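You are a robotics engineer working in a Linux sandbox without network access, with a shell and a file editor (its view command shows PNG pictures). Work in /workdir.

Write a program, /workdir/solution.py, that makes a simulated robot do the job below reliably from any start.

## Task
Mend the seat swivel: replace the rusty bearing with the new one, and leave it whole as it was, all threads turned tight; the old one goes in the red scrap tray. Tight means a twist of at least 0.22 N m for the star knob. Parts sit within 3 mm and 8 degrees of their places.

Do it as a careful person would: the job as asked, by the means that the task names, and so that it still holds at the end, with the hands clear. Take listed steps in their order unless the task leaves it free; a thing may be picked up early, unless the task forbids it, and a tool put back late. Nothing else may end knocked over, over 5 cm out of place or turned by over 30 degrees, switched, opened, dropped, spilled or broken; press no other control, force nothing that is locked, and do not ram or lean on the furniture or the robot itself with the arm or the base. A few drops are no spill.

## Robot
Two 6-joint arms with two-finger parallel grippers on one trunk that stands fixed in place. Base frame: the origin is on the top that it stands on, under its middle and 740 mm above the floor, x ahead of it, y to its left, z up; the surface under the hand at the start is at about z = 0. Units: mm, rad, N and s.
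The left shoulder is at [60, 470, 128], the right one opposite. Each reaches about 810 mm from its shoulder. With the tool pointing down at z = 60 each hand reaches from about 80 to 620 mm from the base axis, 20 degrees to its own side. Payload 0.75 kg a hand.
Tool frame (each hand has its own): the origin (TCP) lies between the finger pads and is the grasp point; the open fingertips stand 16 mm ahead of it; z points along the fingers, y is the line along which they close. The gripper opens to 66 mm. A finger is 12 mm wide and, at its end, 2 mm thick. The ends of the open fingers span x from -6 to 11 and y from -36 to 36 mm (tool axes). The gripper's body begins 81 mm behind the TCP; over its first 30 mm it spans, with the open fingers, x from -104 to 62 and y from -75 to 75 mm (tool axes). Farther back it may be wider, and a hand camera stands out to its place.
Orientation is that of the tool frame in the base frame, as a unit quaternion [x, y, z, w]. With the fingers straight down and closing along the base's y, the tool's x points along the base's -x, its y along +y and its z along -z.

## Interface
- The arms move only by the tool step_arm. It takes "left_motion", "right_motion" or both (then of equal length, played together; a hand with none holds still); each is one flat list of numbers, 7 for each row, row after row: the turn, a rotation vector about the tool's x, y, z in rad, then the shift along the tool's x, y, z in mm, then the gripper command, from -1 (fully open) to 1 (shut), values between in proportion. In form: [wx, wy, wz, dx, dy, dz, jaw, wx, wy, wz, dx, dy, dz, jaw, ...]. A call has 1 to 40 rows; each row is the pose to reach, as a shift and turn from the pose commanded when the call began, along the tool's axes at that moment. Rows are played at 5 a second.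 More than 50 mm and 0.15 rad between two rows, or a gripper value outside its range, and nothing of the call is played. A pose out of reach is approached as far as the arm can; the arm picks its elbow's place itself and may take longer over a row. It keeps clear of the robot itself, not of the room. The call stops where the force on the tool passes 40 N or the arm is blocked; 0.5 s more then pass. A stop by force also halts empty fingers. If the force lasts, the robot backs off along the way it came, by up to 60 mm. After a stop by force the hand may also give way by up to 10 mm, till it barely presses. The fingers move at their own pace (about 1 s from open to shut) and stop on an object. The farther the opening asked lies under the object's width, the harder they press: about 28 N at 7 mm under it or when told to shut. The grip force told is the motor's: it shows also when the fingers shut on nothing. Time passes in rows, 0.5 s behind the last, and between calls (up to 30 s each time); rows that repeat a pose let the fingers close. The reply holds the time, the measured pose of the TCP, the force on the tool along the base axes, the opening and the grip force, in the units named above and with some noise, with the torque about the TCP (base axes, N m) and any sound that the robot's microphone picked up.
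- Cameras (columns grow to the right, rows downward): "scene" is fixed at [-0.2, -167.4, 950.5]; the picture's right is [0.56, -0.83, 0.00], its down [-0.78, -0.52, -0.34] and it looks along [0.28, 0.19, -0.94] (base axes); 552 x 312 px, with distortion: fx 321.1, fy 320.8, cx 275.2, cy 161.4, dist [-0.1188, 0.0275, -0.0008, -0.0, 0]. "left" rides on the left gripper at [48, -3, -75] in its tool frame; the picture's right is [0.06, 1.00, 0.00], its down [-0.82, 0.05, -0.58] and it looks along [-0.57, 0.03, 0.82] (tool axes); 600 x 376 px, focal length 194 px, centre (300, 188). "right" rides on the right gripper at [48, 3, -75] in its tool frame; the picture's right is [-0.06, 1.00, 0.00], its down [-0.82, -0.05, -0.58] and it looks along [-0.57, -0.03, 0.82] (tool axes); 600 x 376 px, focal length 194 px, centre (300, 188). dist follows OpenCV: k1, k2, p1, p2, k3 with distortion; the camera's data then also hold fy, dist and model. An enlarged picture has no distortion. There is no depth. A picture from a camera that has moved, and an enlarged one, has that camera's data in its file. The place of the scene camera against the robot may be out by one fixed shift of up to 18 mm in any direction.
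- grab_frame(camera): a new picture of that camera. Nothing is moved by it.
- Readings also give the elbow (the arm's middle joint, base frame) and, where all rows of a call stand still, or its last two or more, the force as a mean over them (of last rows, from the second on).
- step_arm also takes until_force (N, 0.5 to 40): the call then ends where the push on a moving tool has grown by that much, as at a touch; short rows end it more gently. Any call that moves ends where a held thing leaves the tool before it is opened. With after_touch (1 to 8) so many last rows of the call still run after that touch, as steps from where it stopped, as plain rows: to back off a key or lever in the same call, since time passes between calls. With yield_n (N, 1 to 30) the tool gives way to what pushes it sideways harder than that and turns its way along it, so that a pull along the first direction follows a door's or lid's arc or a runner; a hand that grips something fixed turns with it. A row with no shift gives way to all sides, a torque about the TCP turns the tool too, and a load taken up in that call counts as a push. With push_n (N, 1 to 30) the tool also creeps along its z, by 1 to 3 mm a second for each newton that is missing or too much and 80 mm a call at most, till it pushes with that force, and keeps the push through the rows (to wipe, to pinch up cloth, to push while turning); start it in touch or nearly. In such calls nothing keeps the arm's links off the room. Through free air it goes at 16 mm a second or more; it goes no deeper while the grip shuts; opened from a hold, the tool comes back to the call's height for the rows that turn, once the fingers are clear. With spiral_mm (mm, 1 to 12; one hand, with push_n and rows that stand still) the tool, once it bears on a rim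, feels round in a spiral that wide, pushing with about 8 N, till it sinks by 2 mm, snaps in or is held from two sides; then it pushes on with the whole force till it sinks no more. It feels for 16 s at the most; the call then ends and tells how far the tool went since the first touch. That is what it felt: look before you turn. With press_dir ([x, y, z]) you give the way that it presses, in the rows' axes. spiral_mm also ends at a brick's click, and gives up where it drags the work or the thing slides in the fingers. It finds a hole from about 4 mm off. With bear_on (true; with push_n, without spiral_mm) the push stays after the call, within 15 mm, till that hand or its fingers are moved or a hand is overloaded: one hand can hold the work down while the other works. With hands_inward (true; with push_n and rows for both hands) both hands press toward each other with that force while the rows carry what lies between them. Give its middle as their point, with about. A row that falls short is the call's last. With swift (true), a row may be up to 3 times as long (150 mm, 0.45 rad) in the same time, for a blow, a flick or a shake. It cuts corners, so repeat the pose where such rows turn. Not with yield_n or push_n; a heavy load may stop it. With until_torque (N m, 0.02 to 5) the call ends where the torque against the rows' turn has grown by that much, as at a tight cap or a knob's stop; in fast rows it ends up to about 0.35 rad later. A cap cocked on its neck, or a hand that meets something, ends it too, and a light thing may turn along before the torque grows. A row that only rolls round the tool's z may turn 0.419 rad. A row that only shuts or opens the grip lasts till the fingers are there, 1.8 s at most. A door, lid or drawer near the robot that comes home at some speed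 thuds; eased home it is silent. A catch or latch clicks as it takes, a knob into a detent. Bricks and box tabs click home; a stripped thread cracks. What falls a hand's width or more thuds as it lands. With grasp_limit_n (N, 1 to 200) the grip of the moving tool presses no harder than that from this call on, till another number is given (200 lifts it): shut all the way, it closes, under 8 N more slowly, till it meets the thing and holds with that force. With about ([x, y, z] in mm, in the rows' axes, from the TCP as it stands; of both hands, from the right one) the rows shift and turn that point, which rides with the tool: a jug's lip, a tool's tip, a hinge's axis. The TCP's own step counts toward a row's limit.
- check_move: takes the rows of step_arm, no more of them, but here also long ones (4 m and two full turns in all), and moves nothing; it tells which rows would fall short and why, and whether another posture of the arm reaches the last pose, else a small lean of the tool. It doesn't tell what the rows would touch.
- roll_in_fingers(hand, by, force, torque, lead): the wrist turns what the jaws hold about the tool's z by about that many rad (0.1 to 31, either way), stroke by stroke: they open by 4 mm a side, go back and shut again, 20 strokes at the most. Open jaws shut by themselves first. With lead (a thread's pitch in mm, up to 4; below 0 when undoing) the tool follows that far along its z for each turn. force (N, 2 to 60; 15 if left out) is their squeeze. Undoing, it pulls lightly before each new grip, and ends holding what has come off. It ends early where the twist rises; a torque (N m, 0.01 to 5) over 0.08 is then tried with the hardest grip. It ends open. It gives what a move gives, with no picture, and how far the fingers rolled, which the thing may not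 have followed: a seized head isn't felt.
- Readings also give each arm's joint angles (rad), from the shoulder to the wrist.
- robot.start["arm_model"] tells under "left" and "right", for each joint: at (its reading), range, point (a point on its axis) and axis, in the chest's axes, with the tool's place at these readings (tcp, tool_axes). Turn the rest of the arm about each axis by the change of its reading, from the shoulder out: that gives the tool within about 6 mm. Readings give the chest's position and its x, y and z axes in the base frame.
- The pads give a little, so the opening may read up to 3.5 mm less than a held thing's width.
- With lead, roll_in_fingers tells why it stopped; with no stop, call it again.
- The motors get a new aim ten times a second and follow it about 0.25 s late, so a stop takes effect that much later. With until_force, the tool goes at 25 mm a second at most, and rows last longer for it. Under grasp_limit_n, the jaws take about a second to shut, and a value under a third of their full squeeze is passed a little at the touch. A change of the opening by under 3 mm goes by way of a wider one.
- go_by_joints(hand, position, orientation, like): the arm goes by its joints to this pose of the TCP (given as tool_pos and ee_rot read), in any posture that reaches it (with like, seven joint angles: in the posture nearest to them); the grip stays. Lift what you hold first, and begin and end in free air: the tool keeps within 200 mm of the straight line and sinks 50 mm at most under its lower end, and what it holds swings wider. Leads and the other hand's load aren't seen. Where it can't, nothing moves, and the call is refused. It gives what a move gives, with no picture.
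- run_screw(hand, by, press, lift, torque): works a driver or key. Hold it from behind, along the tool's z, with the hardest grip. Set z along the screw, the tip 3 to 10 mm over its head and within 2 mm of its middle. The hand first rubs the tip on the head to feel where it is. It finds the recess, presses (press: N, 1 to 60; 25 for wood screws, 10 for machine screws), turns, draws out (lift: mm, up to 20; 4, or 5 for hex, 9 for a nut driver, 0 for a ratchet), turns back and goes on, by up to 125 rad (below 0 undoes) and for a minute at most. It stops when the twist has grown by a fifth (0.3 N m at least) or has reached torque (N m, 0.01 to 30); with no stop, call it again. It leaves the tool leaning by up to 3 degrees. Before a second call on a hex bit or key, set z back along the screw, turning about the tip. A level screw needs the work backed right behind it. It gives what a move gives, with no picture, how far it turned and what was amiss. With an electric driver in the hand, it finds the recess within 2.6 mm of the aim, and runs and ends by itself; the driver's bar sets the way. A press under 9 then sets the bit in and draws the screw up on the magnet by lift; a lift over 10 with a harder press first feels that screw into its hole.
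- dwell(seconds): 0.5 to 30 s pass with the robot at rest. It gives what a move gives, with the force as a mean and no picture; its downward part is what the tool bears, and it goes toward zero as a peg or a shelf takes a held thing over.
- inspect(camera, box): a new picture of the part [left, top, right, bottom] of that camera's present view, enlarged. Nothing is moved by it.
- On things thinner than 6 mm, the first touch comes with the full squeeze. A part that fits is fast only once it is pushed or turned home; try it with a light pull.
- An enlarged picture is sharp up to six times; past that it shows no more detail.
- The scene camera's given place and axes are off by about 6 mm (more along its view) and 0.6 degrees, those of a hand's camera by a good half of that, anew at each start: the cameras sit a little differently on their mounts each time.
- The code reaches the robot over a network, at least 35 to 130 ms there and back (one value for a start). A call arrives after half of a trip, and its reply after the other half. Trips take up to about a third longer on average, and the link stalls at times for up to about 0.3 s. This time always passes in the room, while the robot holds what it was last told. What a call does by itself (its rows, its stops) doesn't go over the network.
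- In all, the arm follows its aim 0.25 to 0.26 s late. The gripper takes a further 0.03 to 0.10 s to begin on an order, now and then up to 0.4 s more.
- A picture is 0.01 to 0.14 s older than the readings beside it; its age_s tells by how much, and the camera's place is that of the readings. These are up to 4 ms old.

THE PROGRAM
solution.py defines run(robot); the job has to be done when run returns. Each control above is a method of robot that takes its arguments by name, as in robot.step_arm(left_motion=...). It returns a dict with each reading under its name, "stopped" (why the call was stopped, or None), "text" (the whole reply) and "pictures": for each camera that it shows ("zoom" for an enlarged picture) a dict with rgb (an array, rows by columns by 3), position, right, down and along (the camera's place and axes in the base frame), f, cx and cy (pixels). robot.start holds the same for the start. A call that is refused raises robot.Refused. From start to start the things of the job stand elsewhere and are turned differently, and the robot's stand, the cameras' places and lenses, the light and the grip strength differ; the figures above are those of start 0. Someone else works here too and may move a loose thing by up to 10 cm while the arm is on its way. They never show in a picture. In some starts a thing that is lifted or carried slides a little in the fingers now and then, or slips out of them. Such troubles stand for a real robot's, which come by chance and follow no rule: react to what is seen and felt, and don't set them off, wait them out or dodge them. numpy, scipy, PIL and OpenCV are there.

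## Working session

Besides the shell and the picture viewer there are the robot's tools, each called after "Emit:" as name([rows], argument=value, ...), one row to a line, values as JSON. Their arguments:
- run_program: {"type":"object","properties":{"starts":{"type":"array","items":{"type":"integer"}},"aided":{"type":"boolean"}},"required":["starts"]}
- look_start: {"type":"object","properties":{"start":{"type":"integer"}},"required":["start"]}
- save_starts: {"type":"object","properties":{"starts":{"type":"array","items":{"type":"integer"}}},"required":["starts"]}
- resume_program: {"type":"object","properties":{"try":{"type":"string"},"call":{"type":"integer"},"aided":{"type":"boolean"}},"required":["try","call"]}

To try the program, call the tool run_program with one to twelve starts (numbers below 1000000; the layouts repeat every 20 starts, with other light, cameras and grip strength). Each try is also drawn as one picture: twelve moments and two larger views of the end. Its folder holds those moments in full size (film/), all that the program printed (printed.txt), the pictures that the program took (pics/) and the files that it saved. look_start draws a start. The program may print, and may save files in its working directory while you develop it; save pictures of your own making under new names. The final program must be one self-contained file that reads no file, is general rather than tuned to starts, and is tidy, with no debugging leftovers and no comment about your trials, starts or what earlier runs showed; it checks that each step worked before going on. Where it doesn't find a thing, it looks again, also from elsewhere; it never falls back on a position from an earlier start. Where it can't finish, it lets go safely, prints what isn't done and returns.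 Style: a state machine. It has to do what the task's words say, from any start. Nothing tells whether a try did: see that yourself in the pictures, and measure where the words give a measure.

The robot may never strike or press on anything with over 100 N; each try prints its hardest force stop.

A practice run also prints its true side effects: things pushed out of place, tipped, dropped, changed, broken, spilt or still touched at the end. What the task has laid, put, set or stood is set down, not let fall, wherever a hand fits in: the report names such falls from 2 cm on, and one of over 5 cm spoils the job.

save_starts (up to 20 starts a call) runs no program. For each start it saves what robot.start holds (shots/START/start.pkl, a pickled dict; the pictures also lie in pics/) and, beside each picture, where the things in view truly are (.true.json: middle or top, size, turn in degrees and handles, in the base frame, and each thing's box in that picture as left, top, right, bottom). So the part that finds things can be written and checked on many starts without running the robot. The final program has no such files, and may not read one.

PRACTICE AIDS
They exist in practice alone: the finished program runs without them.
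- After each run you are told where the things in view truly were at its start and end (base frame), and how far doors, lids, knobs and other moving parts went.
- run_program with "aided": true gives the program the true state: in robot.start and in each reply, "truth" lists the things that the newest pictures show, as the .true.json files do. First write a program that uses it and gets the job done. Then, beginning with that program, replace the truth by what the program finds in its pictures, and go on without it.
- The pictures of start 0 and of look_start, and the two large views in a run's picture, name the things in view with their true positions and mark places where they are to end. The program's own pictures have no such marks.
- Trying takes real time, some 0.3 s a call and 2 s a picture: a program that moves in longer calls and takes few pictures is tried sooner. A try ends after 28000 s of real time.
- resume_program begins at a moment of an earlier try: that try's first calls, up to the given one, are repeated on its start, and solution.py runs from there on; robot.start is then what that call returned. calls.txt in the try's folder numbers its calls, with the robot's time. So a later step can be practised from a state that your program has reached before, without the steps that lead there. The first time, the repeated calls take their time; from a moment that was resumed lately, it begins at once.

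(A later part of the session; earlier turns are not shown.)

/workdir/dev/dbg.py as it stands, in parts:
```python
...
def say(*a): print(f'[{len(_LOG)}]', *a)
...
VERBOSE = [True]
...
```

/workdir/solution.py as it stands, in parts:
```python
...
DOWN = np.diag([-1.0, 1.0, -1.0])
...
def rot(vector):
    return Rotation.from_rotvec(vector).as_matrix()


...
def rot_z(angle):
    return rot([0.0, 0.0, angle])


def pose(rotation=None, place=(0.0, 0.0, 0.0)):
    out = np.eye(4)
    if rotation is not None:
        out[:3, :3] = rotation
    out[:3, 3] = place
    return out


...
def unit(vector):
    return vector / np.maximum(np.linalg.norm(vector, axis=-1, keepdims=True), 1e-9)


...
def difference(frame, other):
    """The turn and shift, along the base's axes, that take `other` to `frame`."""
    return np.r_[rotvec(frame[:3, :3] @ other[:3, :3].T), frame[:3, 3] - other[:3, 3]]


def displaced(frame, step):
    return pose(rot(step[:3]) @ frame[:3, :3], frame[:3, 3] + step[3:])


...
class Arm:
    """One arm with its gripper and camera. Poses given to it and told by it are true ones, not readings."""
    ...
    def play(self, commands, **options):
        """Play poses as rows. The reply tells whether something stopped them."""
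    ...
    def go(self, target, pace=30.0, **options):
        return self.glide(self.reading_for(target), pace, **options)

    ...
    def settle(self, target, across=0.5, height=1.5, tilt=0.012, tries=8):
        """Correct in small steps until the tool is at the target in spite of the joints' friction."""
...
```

```bash
cd /workdir; ls runs; for r in runs/007* runs/008*; do cut -c1-170 $r/printed.txt | sed 's/-0\. / 0. /g; s/\.  */ /g' | head -70; done
```

```text
002_start0
003_start0
004_start0
005_start0
006_start0
007_start0
007_start20
[2] radial off [-3 4 -8.] [-0.5 -1.6 -0.1] q-aim [-2 1 -3 -2 5 6.] F [-18 1 -5.]
[3] radial off [-3 4 -8.] [-0.1 -1.6  0 ] q-aim [-2 4 -7 -2 7 6.] F [-17 0 -5.]
[4] radial off [-3 4 -8.] [ 0.3 -1.5  0 ] q-aim [ -2 6 -12 -2 9 6.] F [-15 -2 -4.]
[5] radial off [-2 5 -3.] [ 0.5 -1.3 -1.7] q-aim [ -2 8 -11 -2 7 3.] F [10 0 4.]
[6] radial off [-2 5 -3.] [ 0.8 -1.3 -1.9] q-aim [ -2 10 -13 -2 9 3.] F [ 9 0 3.]
[7] radial off [-2 5 -3.] [ 1 -1.3 -2 ] q-aim [ -2 12 -17 -2 11 3.] F [2 0 1.]
[8] radial off [-2 5 -3.] [ 1.3 -1.3 -2 ] q-aim [ -2 15 -21 -2 12 3.] F [1 0 1.]
[9] radial off [-2 5 -3.] [ 1.6 -1.3 -2.1] q-aim [ -2 17 -24 -2 14 3.] F [ 1 0 1.]
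[10] radial off [-2 13 -3.] [ 1.1 -1.3 -4.9] q-aim [ -2 19 -20 -2 12 3.] F [14 -1 4.]
[11] radial off [-2 13 -3.] [ 1.4 -1.3 -5 ] q-aim [ -2 21 -24 -2 14 3.] F [13 0 4.]
[12] radial off [-2 13 -3.] [ 1.6 -1.3 -5 ] q-aim [ -2 23 -26 -2 15 3.] F [13 0 4.]
[13] radial off [-2 13 -3.] [ 1.9 -1.3 -5 ] q-aim [ -2 25 -29 -2 17 3.] F [12 0 4.]
[14] radial off [-2 17 -3.] [ 1.6 -1.1 -7.5] q-aim [ -2 27 -24 -2 14 3.] F [18 0 5.]
[15] radial off [-2 17 -3.] [ 1.8 -1.2 -7.5] q-aim [ -2 29 -27 -2 15 3.] F [17 -1 4.]
[16] radial off [-3 24 -3.] [  1.3  -1.1 -12 ] q-aim [ -2 31 -15 -2 10 3.] F [11 0 0.]
[17] radial off [-3 24 -3.] [  1.5  -1.1 -11.8] q-aim [ -2 32 -19 -2 11 3.] F [15 1 1.]
[18] z off [-2 1 -3.] [-0.8 -1 -0.3] q-aim [-2 -5 8 -2 -1 1.] F [-18 -1 -5.]
[19] z off [-2 1 -3.] [-0.4 -0.9  0.5] q-aim [-2 3 -6 -2 5 1.] F [-19 0 -6.]
[20] z off [-3 4 -3.] [ 0.1 -0.9  0.7] q-aim [ -2 6 -15 -2 10 1.] F [-15 -1 -5.]
[21] z off [-3 -1 -3.] [ 0.7 -0.9  1.6] q-aim [ -2 8 -21 -2 14 1.] F [ 2 -1 2.]
[22] z off [-3 4 -3.] [ 0.7 -0.9 -0.4] q-aim [ -2 9 -17 -2 10 1.] F [ 4 0 2.]
[23] z off [-3 4 -3.] [ 0.6 -0.8  0.5] q-aim [ -2 11 -23 -2 15 1.] F [ 1 -1 3.]
[24] z off [-3 4 -3.] [ 0.6 -0.8  1.4] q-aim [ -2 13 -30 -2 20 1.] F [-5 -1 -1.]
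[25] z off [-3 -1 -3.] [ 1.4 -0.8  2 ] q-aim [ -2 16 -36 -2 20 1.] F [6 0 5.]
[26] z off [-3 4 -3.] [ 1.3 -0.9 -0.1] q-aim [ -2 17 -32 -2 18 1.] F [ 9 -1 4.]
[27] z off [-1 7 -3.] [ 1.5 -0.7 -1.9] q-aim [ -2 19 -29 -2 16 1.] F [10 0 5.]
[28] z off [-1 10 -3.] [ 1.5 -0.8 -3.6] q-aim [ -2 20 -26 -2 15 1.] F [13 -1 4.]
[29] z off [-1 10 -3.] [ 1.6 -0.9 -2.8] q-aim [ -2 22 -32 -2 18 1.] F [12 -1 5.]
[31] approach 1 1 off [-2 26 -3.] [  1.6  -0.9 -12.6] q-aim [ -2 35 -23 -2 16 1.] F [24 0 4.]
[33] approach 1 1 off [-2 26 -3.] [  2 -0.7 -12.6] q-aim [ -2 41 -34 -2 19 1.] F [23 0 5.]
[35] approach 1 1 off [-2 29 -3.] [  3.3  -0.4 -11.6] q-aim [  0 51 -57 -2 33 1.] F [25 0 5.]
[37] approach 1 1 off [ 1 27 -1.] [  1.8  -0.5 -11.6] q-aim [  0 39 -30 0 19 1.] F [23 0 4.]
[39] approach 1 1 off [ 1 27 -1.] [  1.2  -0.4 -11.5] q-aim [  0 34 -23 0 17 1.] F [23 0 4.]
[41] approach 1 1 off [ 1 27 -3.] [  1.1  -0.4 -12.3] q-aim [  0 32 -16 0 12 1.] F [24 0 4.]
[43] approach 1 6 off [ 0 25 -3.] [  1.1  -0.6 -12.1] q-aim [  0 34 -20 0 14 1.] F [23 0 4.]
[45] approach 1 6 off [ 0 25 -3.] [  2.1  -0.3 -10.4] q-aim [  0 41 -41 0 26 1.] F [16 0 2.]
[47] approach 1 6 off [-1 28 -3.] [  3 -0.3 -13.3] q-aim [  0 46 -39 0 21 1.] F [24 0 4.]
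[49] approach 1 6 off [ 0 25 -3.] [  0.5  -0.4 -12.7] q-aim [ 0 28 -8 0 7 1.] F [23 1 4.]
[51] approach 1 6 off [ 0 25 -0.] [  1.3  -0.2 -11 ] q-aim [  0 34 -25 0 17 1.] F [22 0 3.]
[53] approach 1 6 off [ 0 25 -0.] [  1.7  -0.5 -12.2] q-aim [  0 37 -29 0 17 1.] F [24 0 4.]
[55] approach 10 1 off [ 1 27 -0.] [  1.5  -0.3 -12 ] q-aim [  0 35 -25 0 17 1.] F [23 0 4.]
[57] approach 10 1 off [ 0 25 -0.] [  1.7  -0.4 -11.7] q-aim [  0 37 -29 0 17 1.] F [23 0 3.]
[59] approach 10 1 off [ 1 27 -0.] [  1.7  -0.3 -12.2] q-aim [  0 37 -29 0 17 1.] F [24 0 4.]
[61] approach 10 1 off [ 0 25 -0.] [  2.1  -0.3 -12.4] q-aim [  0 41 -32 0 19 1.] F [25 0 5.]
[63] approach 10 1 off [ 0 25 -0.] [  1.6  -0.5 -12.6] q-aim [  0 35 -25 0 16 1.] F [24 0 4.]
[65] approach 10 1 off [ 0 25 -0.] [  1.9  -0.4 -11.6] q-aim [  0 37 -30 0 17 1.] F [23 0 3.]
[67] joints off [ 0 41 -0.] [  0 -0.4 -21.5] q-aim [ 0 37 6 0 0 1.] F [23 0 3.]
[69] joints off [ 0 41 -0.] [ -0.3  -0.2 -21.5] q-aim [ 0 34 10 0 -2 1.] F [22 -1 4.]
[71] joints off [ 0 41 -0.] [ -0.4  -0.3 -21.2] q-aim [ 0 35 6 0 0 1.] F [24 0 4.]
[73] joints off [ 0 41 -0.] [ -0.3  -0.2 -21.4] q-aim [ 0 35 8 0 0 1.] F [25 0 3.]
[75] joints off [ 0 41 -0.] [  0.1  -0.4 -20.9] q-aim [ 0 41 -4 0 5 1.] F [23 0 4.]
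[77] joints off [ 0 41 -0.] [ -0.1  -0.2 -21 ] q-aim [ 0 37 4 0 2 1.] F [23 0 5.]
[78] joints radial off [ 0 41 -0.] [ -0.3  -0.2 -21 ] q-aim [ 0 35 6 0 0 1.] F [23 1 2.]
[79] joints radial off [ 0 41 -0.] [  0 -0.2 -20.8] q-aim [ 0 37 2 0 2 1.] F [22 0 3.]
[80] joints radial off [ 0 41 -0.] [  0.3  -0.2 -20.7] q-aim [ 0 38 -2 0 4 1.] F [20 0 4.]
[81] joints radial off [ 0 41 -0.] [  0.1  -0.1 -21 ] q-aim [ 0 38 1 0 1 1.] F [23 0 3.]
[82] joints radial off [ 0 41 -0.] [  0.2  -0.1 -21.3] q-aim [ 0 36 4 0 0 1.] F [23 0 4.]
[83] joints radial off [ 0 41 -0.] [  0.4  -0.2 -21.2] q-aim [ 0 38 0 0 2 1.] F [23 0 3.]
[84] joints radial off [ 0 41 -0.] [  0.2  -0.2 -21.7] q-aim [ 0 38 3 0 -1 1.] F [24 0 4.]
[85] joints radial off [ 0 41 -0.] [  0.5  -0.2 -21.6] q-aim [ 0 40 2 0 1 1.] F [24 0 4.]
[86] joints radial off [ 0 41 -0.] [  0.5  -0.2 -21.4] q-aim [ 0 40 -2 0 3 1.] F [21 1 3.]
[87] joints radial off [ 0 41 -0.] [ -0.1  -0.4 -21.8] q-aim [ 0 37 4 0 0 1.] F [23 1 4.]
[88] joints radial off [ 0 41 -0.] [  0.2  -0.4 -21.6] q-aim [ 0 39 0 0 1 1.] F [22 0 4.]
[89] joints radial off [ 0 41 -0.] [  0.3  -0.3 -21.4] q-aim [ 0 41 -1 0 3 1.] F [21 1 3.]
[90] still off [ 0 41 -0.] [ -0.1  -0.2 -21.5] q-aim [ 0 36 6 0 0 1.] F [23 0 3.]
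real 80 cpu 1 calls 90 pics 0
[2] radial off [  1 2 -10.] [ 0.3 -1.2  1.3] q-aim [ -2 8 -20 0 14 8.] F [-19 1 -5.]
[3] radial off [  1 2 -10.] [ 0.7 -1.2  1.3] q-aim [ -2 10 -24 0 16 8.] F [-1 -1 1.]
[4] radial off [ -1 3 -10.] [ 1 -1.2  1.1] q-aim [ -2 12 -28 0 18 8.] F [-2 0 0.]
[5] radial off [ 0 4 -7.] [ 1.3 -1 -1.8] q-aim [ -2 14 -23 0 13 4.] F [11 -1 5.]
[6] radial off [ 0 9 -5.] [ 1.4 -1.3 -4.2] q-aim [ -2 17 -17 0 9 4.] F [13 1 5.]
[7] radial off [ 0 9 -5.] [ 1.7 -1.2 -4.2] q-aim [ -2 19 -21 0 9 4.] F [13 0 4.]
[8] radial off [ 0 9 -5.] [ 2 -1.2 -4.2] q-aim [ -2 21 -24 0 11 4.] F [12 0 4.]
[9] radial off [ 1 11 -5.] [ 2.2 -1.1 -5.8] q-aim [ -2 23 -22 0 11 4.] F [16 -1 3.]
[10] radial off [ 0 12 -5.] [ 2.5 -1.1 -5.9] q-aim [ -2 25 -26 0 12 4.] F [15 -1 4.]
[11] radial off [ 0 21 -5.] [  1.7  -1 -11.1] q-aim [ -2 27 -12 0 5 4.] F [22 -1 5.]
[12] radial off [ 0 21 -5.] [  2 -1 -11.] q-aim [ -2 29 -16 0 7 4.] F [21 0 4.]
[13] radial off [ 0 21 -5.] [  2.2  -0.9 -10.8] q-aim [ -2 29 -18 0 8 4.] F [20 -1 5.]
[14] radial off [ 0 21 -5.] [  2.4  -1 -10.7] q-aim [ -2 31 -22 0 8 4.] F [19 0 4.]
[15] radial off [ 1 22 -5.] [  1.5  -1.2 -11.8] q-aim [ -2 28 -13 0 7 4.] F [22 0 5.]
[16] radial off [ 1 22 -5.] [  1.6  -1.2 -11.6] q-aim [ -2 30 -17 0 8 4.] F [22 0 3.]
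[17] radial off [ 1 22 -5.] [  1.9  -1.2 -11.5] q-aim [ -2 32 -18 0 10 4.] F [21 0 3.]
[18] z off [-6 15 -1.] [-1.6 -1.7 -5.6] q-aim [-2 0 20 -5 -5 -1.] F [-22 -1 -12.]
[19] z off [-5 12 2.] [-0.4 -2 -4.2] q-aim [-2 9 -1 -5 5 -4.] F [-21 0 -12.]
[20] z off [-4 9 2.] [ 0.3 -2.1 -3.3] q-aim [ -2 11 -10 -5 7 -4.] F [ 1 -1 1.]
[21] z off [-4 5 -1.] [ 1.6 -1.7 -2.6] q-aim [ -2 12 -14 -3 5 -1.] F [11 -1 6.]
[22] z off [-3 6 -1.] [ 1.3 -1.7 -4 ] q-aim [ -2 14 -14 -3 6 -1.] F [13 0 5.]
[23] z off [-3 11 -1.] [ 1.2 -1.7 -4.7] q-aim [ -2 16 -13 -3 6 -1.] F [14 0 5.]
[24] z off [-3 11 -1.] [ 1.2 -1.6 -6.8] q-aim [ -2 18 -10 -3 4 -1.] F [17 0 5.]
[25] z off [-4 14 -1.] [ 1.3 -1.7 -8.1] q-aim [-2 19 -9 -3 4 -1.] F [19 0 4.]
[26] z off [-4 14 -1.] [ 1.6 -1.7 -8.2] q-aim [ -2 21 -10 -3 4 -1.] F [18 -1 5.]
[27] z off [-4 18 -1.] [ 1.3 -1.5 -9.6] q-aim [-2 22 -9 -3 4 -1.] F [19 0 5.]
[28] z off [-4 18 -1.] [ 1.3 -1.5 -8.5] q-aim [ -2 23 -13 -3 6 -1.] F [19 0 4.]
[29] z off [-3 20 -3.] [ 0.9 -1.3 -9.9] q-aim [ -2 25 -10 -3 6 -1.] F [20 -1 4.]
[31] approach 1 1 off [-4 23 0.] [  1.3  -0.8 -12 ] q-aim [ 0 27 -9 -3 5 1.] F [23 0 3.]
[33] approach 1 1 off [-4 23 0.] [  1.2  -0.6 -12.8] q-aim [ 0 26 -6 -3 1 -1.] F [23 0 4.]
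[35] approach 1 1 off [-4 23 0.] [  1.6  -0.5 -12.5] q-aim [  0 29 -11 -3 5 -1.] F [24 0 4.]
[37] approach 1 1 off [-4 23 2.] [  1.7  -0.3 -12.6] q-aim [  0 29 -11 -3 5 -1.] F [23 0 5.]
[39] approach 1 1 off [-4 23 2.] [  1.3  -0.2 -12.5] q-aim [ 2 26 -6 -3 1 -1.] F [24 1 4.]
[41] approach 1 1 off [-4 23 2.] [  1.3   0.1 -12.1] q-aim [ 2 27 -9 -3 5 -1.] F [25 0 4.]
[43] approach 1 6 off [-4 23 2.] [  0.9   0.2 -11.4] q-aim [  2 27 -13 -3 7 -1.] F [23 0 4.]
[45] approach 1 6 off [-4 23 2.] [  2 0.1 -12 ] q-aim [  2 33 -21 -3 10 -1.] F [23 1 4.]
[47] approach 1 6 off [-4 23 2.] [  1.9  -0.1 -12.7] q-aim [  2 31 -16 -3 7 -1.] F [22 0 4.]
[49] approach 1 6 off [-4 23 2.] [  1.6  -0.1 -12.9] q-aim [ 2 27 -7 -3 1 -1.] F [22 0 3.]
[51] approach 1 6 off [-4 23 4.] [  2.1   0.1 -12.5] q-aim [  2 36 -23 -3 10 -2.] F [23 0 4.]
[53] approach 1 6 off [-4 23 2.] [  1.6  -0.1 -12.5] q-aim [  2 29 -11 -3 5 -1.] F [23 0 4.]
[55] approach 10 1 off [-4 23 2.] [  1.5  -0.5 -12.2] q-aim [  0 29 -13 -3 7 -1.] F [25 0 4.]
[57] approach 10 1 off [-4 23 2.] [  2 -0.4 -12.7] q-aim [  0 31 -14 -3 7 -1.] F [24 0 4.]
[59] approach 10 1 off [-4 23 2.] [  1.9  -0.2 -12.3] q-aim [  2 33 -20 -3 8 -1.] F [23 0 4.]
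[61] approach 10 1 off [-4 23 2.] [  1.8   0 -12.5] q-aim [  2 31 -16 -3 7 -1.] F [24 0 4.]
[63] approach 10 1 off [-4 23 2.] [  1.6   0.1 -12.1] q-aim [  2 31 -16 -3 8 -1.] F [23 0 4.]
[65] approach 10 1 off [-4 23 2.] [  1.6  -0.1 -12.2] q-aim [  2 29 -13 -3 7 -1.] F [24 0 4.]
[67] joints off [ 2 40 5.] [  0 0.7 -20.8] q-aim [ 2 34 8 2 -4 -1.] F [23 1 4.]
[69] joints off [-4 46 0.] [  0.2  -0.2 -21.5] q-aim [  0 45 -11 -3 12 -1.] F [22 1 3.]
[71] joints off [-3 45 -3.] [  0.6  -0.7 -21.6] q-aim [  0 47 -13 -3 12 1.] F [23 0 3.]
[73] joints off [-3 45 -3.] [ -0.1  -0.6 -21.3] q-aim [ 0 41 -2 -3 7 1.] F [24 0 3.]
[75] joints off [-3 45 -1.] [  0.5  -0.8 -21.6] q-aim [  0 45 -11 -3 10 1.] F [25 0 4.]
[77] joints off [-3 45 -1.] [ -0.2  -0.7 -21.5] q-aim [ 0 40 -1 -3 5 1.] F [24 0 3.]
[78] joints radial off [-3 45 -1.] [ -0.4  -0.7 -21.5] q-aim [ 0 38 3 -3 3 1.] F [22 0 3.]
[79] joints radial off [-3 45 -1.] [ -0.1  -0.7 -21.4] q-aim [ 0 40 -1 -3 5 1.] F [22 -1 3.]
[80] joints radial off [-2 47 -3.] [  0.1  -0.7 -21.2] q-aim [ 0 42 -5 -2 7 1.] F [22 0 4.]
[81] joints radial off [-2 47 -3.] [  0.4  -0.7 -21.1] q-aim [ 0 42 -7 -2 9 1.] F [21 0 4.]
[82] joints radial off [-2 47 -3.] [  0.1  -0.2 -21.2] q-aim [ 0 42 -3 -2 8 1.] F [24 0 4.]
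[83] joints radial off [-2 47 -3.] [  0.4  -0.2 -21.1] q-aim [ 0 44 -7 -2 9 1.] F [22 0 3.]
[84] joints radial off [-1 44 -3.] [  0.2  -0.3 -21.3] q-aim [ 0 42 -3 -2 5 1.] F [24 0 4.]
[85] joints radial off [-1 44 -3.] [  0.5  -0.2 -21.2] q-aim [ 0 44 -7 -2 7 1.] F [22 0 5.]
[86] joints radial off [-1 44 -3.] [  0.7  -0.3 -21.7] q-aim [ 0 43 -5 -2 5 1.] F [22 0 4.]
[87] joints radial off [-1 44 -3.] [  0.9  -0.3 -21.6] q-aim [ 0 45 -7 -2 7 1.] F [23 0 3.]
[88] joints radial off [-1 44 -3.] [  0.8  -0.2 -20.7] q-aim [ 0 45 -9 -2 9 1.] F [23 0 4.]
[89] joints radial off [-3 45 -1.] [  0.6  -0.2 -21.6] q-aim [ 0 43 -8 -2 8 1.] F [24 1 4.]
[90] still off [-3 45 -1.] [  0.6  -0.2 -21.4] q-aim [ 0 43 -6 -2 8 1.] F [22 0 4.]
real 82 cpu 1 calls 90 pics 0cut: 'runs/008*/printed.txt': No such file or directory
```

```bash
cd /workdir && cat > dev/e7.py <<'EOF'
def run(robot):
    VERBOSE[0] = False
    M = Arm(robot, 'right')
    out = unit((np.array([349, -11, 0.]) - M.chain.shoulder) * [1, 1, 0]); az = np.arctan2(out[1], out[0]); Rz = rot_z(az)
    rng = np.random.default_rng(1)
    tol = np.array([.012, .012, .02, .5, .5, 2.])
    def ok(T): return (np.abs(difference(T, M.tool)) < tol).all()
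    def A(T):
        M.PLAY = np.array([0.002, 0.012, 0.004, 0.002, 0.002, 0.002]); M.settle(T, .5, 2, .012)
    def B(T):
        for _ in range(8):
            if ok(T): break
            M.play([displaced(M.command, difference(T, M.tool))] * 2)
    def C(T, lift=(6, 3, 12)):
        for _ in range(8):
            if ok(T): break
            G = displaced(M.command, difference(T, M.tool))
            M.play([displaced(G, np.r_[0, 0, 0, Rz @ lift * s]) for s in (1, 1, .6, .3, .12, 0, 0)])
    def D(T): C(T, (0, 0, 10))
    for lean in (0, .22):
      for name, f in zip('ABCD', (A, B, C, D)):
        for k in range(4):
            T = pose(Rz @ rot([0, -lean, 0]) @ DOWN, np.array([349, -11, 148]) + rng.normal(0, 2, 3))
            M.go(displaced(T, np.r_[0, 0, 0, Rz @ [-60, rng.normal(0, 40), 10]])); M.go(T)
            n = len(_LOG); f(T); n = len(_LOG) - n
            m = difference(M.tool, T); c = M.command
            M.play([displaced(c, np.r_[0, 0, 0, 0, 0, -2.5 * j]) for j in (1, 2, 3, 4, 5, 6, 7, 8, 8)]); e = difference(M.tool, T)
            say(name, lean, 'n', n, 'miss', np.round(1e3 * Rz.T @ m[:3]), np.round(Rz.T @ m[3:], 1), 'after', np.round(1e3 * Rz.T @ e[:3]), np.round(Rz.T @ e[3:], 1), 'F', np.round(Rz.T @ M.force))
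RESUME=None
EOF
cat src/[a-e]_*.py dev/e7.py dev/dbg.py > solution.py
```

```text
(no output)
```

Emit:
run_program(starts=[0,20,40])

```text
start 0: the program ran to its end; ended at 350 s after 215 calls; force stops 0; side effects: none; picture: runs/008_start0/film.png
truly, at the start (base frame, mm): new bearing middle [274.0, 179.0, 8.0], turned -180.0 degrees; seat spider middle [349.0, -11.0, 86.0], turned -90.0 degrees; brass collar middle [349.0, -11.0, 105.0], turned -90.0 degrees; star knob middle [349.0, -12.0, 121.0], turned -90.0 degrees; rusty bearing middle [349.0, -11.0, 64.0], turned -90.0 degrees; scrap top [315.0, -278.0, 4.0], turned -117.0 degrees; red scrap tray middle [315.0, -278.0, 15.0], turned -117.0 degrees; swivel stand middle [349.0, -11.0, 60.0], turned -90.0 degrees; leaflet middle [645.0, -19.0, 133.0], turned -88.0 degrees
truly, at the end (base frame, mm): new bearing middle [274.0, 179.0, 8.0], turned -180.0 degrees; seat spider middle [349.0, -11.0, 86.0], turned -90.0 degrees; brass collar middle [349.0, -11.0, 105.0], turned -90.0 degrees; star knob middle [349.0, -12.0, 122.0], turned -82.0 degrees; rusty bearing middle [349.0, -11.0, 64.0], turned -90.0 degrees; scrap top [315.0, -278.0, 4.0], turned -117.0 degrees; swivel stand middle [349.0, -11.0, 60.0], turned -90.0 degrees; leaflet middle [645.0, -19.0, 133.0], turned -88.0 degrees; red scrap tray middle [315.0, -278.0, 15.0], turned -117.0 degrees
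  1.  3.]
[74] C 0 n 3 miss [-2.  1. -0.] [ 0.3 -0.2  0.4] after [-1. -2.  3.] [ -0.1  -0.6 -18.1] F [19.  1.  2.]
[80] C 0 n 3 miss [-1. -2. -1.] [-0.2 -0.1 -0.9] after [ 0.  0. -1.] [ -1.4  -0.2 -21.1] F [20.  0.  3.]
[88] C 0 n 5 miss [ 2. -1.  6.] [-0.1 -0.2  0.1] after [ 2. -1.  6.] [ -0.7  -0.2 -20. ] F [21. -1.  3.]
[94] D 0 n 3 miss [-2.  8. -7.] [ 0.3 -0.2 -1.5] after [-1. 10. -7.] [ -0.5  -0.3 -22.9] F [16.  0.  1.]
[100] D 0 n 3 miss [-1. -2.  3.] [ 0.3 -0.1  0.9] after [1. 2. 3.] [ -0.1  -0.1 -19.2] F [23. -0.  3.]
[111] D 0 n 8 miss [ 4.  3. -1.] [-0.3 -1.3 -5.5] after [ 3.  5. -3.] [  0.2  -1.4 -25.5] F [19. -1.  3.]
[120] D 0 n 6 miss [ 0.  4. -0.] [-0.5  0.  -0.8] after [ 0.  4. -0.] [ -1.    0.1 -21.9] F [22.  1.  3.]
[125] A 0.22 n 2 miss [-5. -1. -4.] [-0.3 -0.4  0.8] after [ -5. -13.  -3.] [  1.8  -0.4 -15. ] F [ 2. -0.  3.]
[135] A 0.22 n 7 miss [-2.  4. -8.] [-0.5  0.  -0.6] after [-1. -3. -8.] [  0.8  -0.2 -15.4] F [2. 1. 4.]
[144] A 0.22 n 6 miss [-4.  0. -4.] [-0.1  0.3 -0.5] after [-3. -5. -4.] [  0.8   1.  -15.3] F [ 1. -1.  3.]
[148] A 0.22 n 1 miss [-3. -1.  1.] [0.2 0.1 0. ] after [ -3. -12.   2.] [  3.2   0.3 -14.8] F [1. 0. 4.]
[151] B 0.22 n 0 miss [-2.  1.  1.] [-0.6  0.  -0. ] after [ -1. -10.  -1.] [  1.2  -0.1 -15.7] F [ 2. -0.  4.]
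[155] B 0.22 n 1 miss [-1. -1. -2.] [0.3 0.  0.9] after [ -1. -11.  -3.] [  2.1  -0.3 -13. ] F [2. 1. 4.]
[159] B 0.22 n 1 miss [-5. -1. -1.] [0.4 0.  0. ] after [-2. -3.  1.] [  3.1  -0.7 -15.4] F [ 4. -0.  3.]
[163] B 0.22 n 1 miss [2. 4. 1.] [0.2 0.3 0.8] after [  0. -11.  -1.] [  3.1   0.2 -14.2] F [ 2. -0.  3.]
[173] C 0.22 n 7 miss [-0.  5.  3.] [ 0.6 -0.1 -0.2] after [-0.  0.  1.] [ -0.5  -0.1 -18.7] F [7. 0. 1.]
[176] C 0.22 n 0 miss [-6.  1.  0.] [-0.1 -0.4 -0.3] after [-6. -6.  0.] [  1.1  -0.6 -15.6] F [ 2. -0.  4.]
[184] C 0.22 n 5 miss [-2. -1. -4.] [-0.2 -0.3 -0.4] after [-3. -5. -3.] [ -0.9  -1.1 -16.2] F [14.  0.  2.]
[195] C 0.22 n 8 miss [-2. -3. -1.] [0.3 0.5 0.5] after [ -4. -11.  -1.] [  0.7  -0.7 -14.3] F [7. 0. 3.]
[198] D 0.22 n 0 miss [-3. -1. -1.] [-0.3  0.3 -0.3] after [-3. -5. -1.] [  0.3   0.2 -16.8] F [ 2. -0.  4.]
[203] D 0.22 n 2 miss [7. 1. 6.] [ 0.3  0.3 -0.7] after [5. 2. 6.] [  0.9  -0.3 -20.1] F [ 2. -1.  3.]
[209] D 0.22 n 3 miss [-2.  1.  1.] [-0.2 -0.2 -1.1] after [-3. -1. -1.] [ -0.7  -0.5 -20.7] F [-0.  0.  4.]
[215] D 0.22 n 3 miss [ 1.  2. -1.] [-0.   0.1 -1. ] after [ 2. -1. -1.] [  0.5  -0.  -18.5] F [ 2. -0.  3.]
real 230 cpu 2 calls 215 pics 0

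start 20: the program ran to its end; ended at 94 s after 77 calls; force stops 0; side effects: none; picture: runs/008_start20/film.png
truly, at the start (base frame, mm): new bearing middle [274.0, 179.0, 8.0], turned -180.0 degrees; seat spider middle [349.0, -11.0, 86.0], turned -90.0 degrees; brass collar middle [349.0, -11.0, 105.0], turned -90.0 degrees; star knob middle [349.0, -12.0, 121.0], turned -90.0 degrees; rusty bearing middle [349.0, -11.0, 64.0], turned -90.0 degrees; scrap top [315.0, -278.0, 4.0], turned -117.0 degrees; swivel stand middle [349.0, -11.0, 60.0], turned -90.0 degrees; red scrap tray middle [315.0, -278.0, 15.0], turned -117.0 degrees; leaflet middle [645.0, -19.0, 133.0], turned -88.0 degrees
truly, at the end (base frame, mm): new bearing middle [274.0, 179.0, 8.0], turned -180.0 degrees; seat spider middle [349.0, -11.0, 86.0], turned -90.0 degrees; brass collar middle [349.0, -11.0, 105.0], turned -90.0 degrees; star knob middle [349.0, -12.0, 121.0], turned -90.0 degrees; rusty bearing middle [349.0, -11.0, 64.0], turned -90.0 degrees; scrap top [315.0, -278.0, 4.0], turned -117.0 degrees; swivel stand middle [349.0, -11.0, 60.0], turned -90.0 degrees; red scrap tray middle [315.0, -278.0, 15.0], turned -117.0 degrees; leaflet middle [645.0, -19.0, 133.0], turned -88.0 degrees
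: the arm would meet the other arm; short by 9.0 mm and 0.017 rad) | the right wrist leant on something, up to 15 N
[36]   >> step_arm {} None | right hand out of reach, approached as far as the arm can: row 1 (row 1: the arm would meet the other arm; short by 9.0 mm and 0.017 rad) | the right wrist leant on something, up to 15 N
[37]   >> step_arm {} None | the right wrist leant on something, up to 15 N
[37] A 0 n 8 miss [ -1. -11. -14.] [ 0.4 -8.6 -1.2] after [-3.  4. 30.] [ -0.7  14.7 -26.7] F [6. 0. 4.]
[39]   >> step_arm {} None | right hand out of reach, approached as far as the arm can: row 3 (row 3: the arm would meet the other arm; short by 13.0 mm and 0.0 rad) | the right wrist leant on something, up to 5 N
[48] B 0 n 8 miss [ 4. -5.  2.] [-0.7  1.1  4.2] after [ 4. -2.  2.] [  0.1   1.  -18.6] F [18.  0.  2.]
[49]   >> step_arm {} None | right hand out of reach, approached as far as the arm can: row 2 (row 2: the arm would meet the other arm; short by 4.0 mm and 0.0 rad)
[57] B 0 n 6 miss [2. 8. 4.] [-0.3 -0.  -2. ] after [1. 2. 4.] [  0.8   0.2 -21.4] F [22. -1.  2.]
[68] B 0 n 8 miss [ 1. 13. -1.] [-1.5  0.2 -4.7] after [2. 4. 0.] [  0.1   0.2 -19. ] F [19. -1.  3.]
[74] B 0 n 3 miss [ 0.  0. -1.] [ 0.6 -0.2 -1.4] after [-0. 16. -3.] [  0.4   0.  -29.2] F [18.  0.  3.]
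[76]   >> step_arm {} None | right hand out of reach, approached as far as the arm can: row 2 (row 2: the arm would meet the other arm; short by 12.0 mm and 0.0 rad) | the right wrist leant on something, up to 10 N
Traceback (most recent call last):
  File "solution.py", line 756, in run
    try: _run(rec)
         ~~~~^^^^^
  File "solution.py", line 693, in run
    n = len(_LOG); f(T); n = len(_LOG) - n
                   ~^^^
  File "solution.py", line 686, in C
    M.play([displaced(G, np.r_[0, 0, 0, Rz @ lift * s]) for s in (1, 1, .6, .3, .12, 0, 0)])
    ~~~~~~^^^^^^^^^^^^^^^^^^^^^^^^^^^^^^^^^^^^^^^^^^^^^^^^^^^^^^^^^^^^^^^^^^^^^^^^^^^^^^^^^^
  File "solution.py", line 516, in play
    reply = self.robot.step_arm(**{self.side + "_motion": [float(value) for value in rows]}, **options)
  File "solution.py", line 741, in f
    r = getattr(s.robot, name)(**kw); _LOG.append((name, kw, _pack(r)))
Refused: row 1 steps farther than a row can; nothing moved
CRASH
real 65 cpu 1 calls 76 pics 0

start 40: the program ran to its end; ended at 409 s after 256 calls; force stops 2, the hardest at 40 N; side effects: none; picture: runs/008_start40/film.png
truly, at the start (base frame, mm): new bearing middle [274.0, 179.0, 8.0], turned -180.0 degrees; seat spider middle [349.0, -11.0, 86.0], turned -90.0 degrees; brass collar middle [349.0, -11.0, 105.0], turned -90.0 degrees; star knob middle [349.0, -12.0, 121.0], turned -90.0 degrees; rusty bearing middle [349.0, -11.0, 64.0], turned -90.0 degrees; scrap top [315.0, -278.0, 4.0], turned -117.0 degrees; swivel stand middle [349.0, -11.0, 60.0], turned -90.0 degrees; red scrap tray middle [315.0, -278.0, 15.0], turned -117.0 degrees; leaflet middle [645.0, -19.0, 133.0], turned -88.0 degrees
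truly, at the end (base frame, mm): new bearing middle [274.0, 179.0, 8.0], turned -180.0 degrees; seat spider middle [349.0, -11.0, 86.0], turned -90.0 degrees; brass collar middle [349.0, -11.0, 105.0], turned -90.0 degrees; star knob middle [350.0, -11.0, 122.0], turned -16.0 degrees; rusty bearing middle [349.0, -11.0, 64.0], turned -90.0 degrees; scrap top [315.0, -278.0, 4.0], turned -117.0 degrees; swivel stand middle [349.0, -11.0, 60.0], turned -90.0 degrees; leaflet middle [645.0, -19.0, 133.0], turned -88.0 degrees; red scrap tray middle [315.0, -278.0, 15.0], turned -117.0 degrees
 | the right forearm leant on something, up to 5 N
[100]   >> step_arm {} None | the right wrist leant on something, up to 7 N
[101] C 0 n 3 miss [-6. -6. -0.] [0.2 0.5 0.4] after [-6. -6. -0.] [ -0.1   0.4 -19.3] F [21. -0.  2.]
[110]   >> step_arm {} None | the right wrist leant on something, up to 5 N
[112] D 0 n 8 miss [-1. -2. -3.] [ 0.7 -0.2  1.1] after [-2.  8. -1.] [  1.2   0.2 -24.8] F [20. -0.  2.]
[120] D 0 n 5 miss [-1. -2.  2.] [-0.3  0.1  1.7] after [-1. -2.  2.] [  0.2   0.3 -20.2] F [23. -1.  3.]
[125] D 0 n 2 miss [ 0.  4. -0.] [-0.   0.5 -0.2] after [-0. 16. -0.] [  0.2   0.5 -26.2] F [13. -1.  3.]
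[132] D 0 n 4 miss [ 1. -3. -1.] [-0.2 -0.2  1. ] after [ 1. -3. -3.] [ -0.7  -0.5 -19.6] F [22. -1.  3.]
[139] A 0.22 n 4 miss [ 2. -1. -1.] [-0.3  0.4 -0.4] after [ 3. -8. -2.] [  1.6   0.1 -16.3] F [2. 1. 4.]
[150] A 0.22 n 8 miss [-5. -1. -1.] [-0.1 -0.4 -0.7] after [-5. -9. -1.] [  0.9  -0.7 -15.7] F [1. 1. 4.]
[159] A 0.22 n 6 miss [ 6. -8.  7.] [ 0.2  0.7 -0.2] after [  8. -18.   6.] [  2.4   0.1 -14.7] F [2. 0. 3.]
[163] A 0.22 n 1 miss [-0. -4.  1.] [-0.2 -0.1  0.5] after [ -1. -18.   0.] [  2.8  -0.1 -16. ] F [2. 0. 4.]
[167] B 0.22 n 1 miss [ 2. -1. -0.] [-0.2  0.3 -1.3] after [  1. -10.  -0.] [  3.5   0.4 -16.6] F [ 2. -0.  4.]
[171] B 0.22 n 1 miss [ 2. -1.  1.] [ 0.4  0.1 -0.3] after [ 2. -8. -0.] [  4.2  -0.4 -15.9] F [ 2. -0.  4.]
[180] B 0.22 n 6 miss [2. 4. 1.] [-0.1  0.1 -1.7] after [ 2. -1. -0.] [  0.1   0.  -16.3] F [ 4. -1.  4.]
[188] B 0.22 n 5 miss [-2.  1.  1.] [-0.1 -0.2 -1.7] after [-3. -5. -1.] [  0.7   0.9 -14.8] F [ 2. -0.  3.]
[194] C 0.22 n 3 miss [-6.  1. -1.] [ 0.5  0.1 -0.7] after [-6. -8. -1.] [  0.3  -0.2 -16.9] F [12.  0.  1.]
[200] C 0.22 n 3 miss [ 1.  0. -8.] [0.1 0.3 1.1] after [-0. -6. -8.] [ -0.7  -0.1 -16.7] F [14.  0.  2.]
[206] C 0.22 n 3 miss [-2.  1. -2.] [ 0.2 -0.2 -0.1] after [-3. -5. -4.] [ -0.5  -0.5 -16.6] F [12. -0.  2.]
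[216] C 0.22 n 7 miss [ 2. -1. -0.] [-0.4 -0.  -0.1] after [  2. -10.  -3.] [ -0.6  -0.1 -16.4] F [10.  0.  1.]
[227] D 0.22 n 8 miss [ 1.  2. -1.] [ 0.2 -0.2 -0.8] after [-0. -4. -1.] [ -0.1  -0.2 -17.4] F [10. -1.  2.]
[237] D 0.22 n 7 miss [ 0.  0. -1.] [ 0.1 -0.2  0.7] after [ -1. -10.  -1.] [  0.4  -0.1 -14.1] F [ 9. -0.  3.]
[247] D 0.22 n 7 miss [-0.  3. -3.] [-0.1  0.1 -0.4] after [-1. -1. -3.] [ -0.8   0.  -17.6] F [5. 0. 2.]
[256] D 0.22 n 6 miss [-3.  4.  4.] [ 0.1  0.6 -1.9] after [-4. -7.  3.] [  0.7   0.6 -16.8] F [ 3. -1.  4.]
real 263 cpu 2 calls 256 pics 0
```

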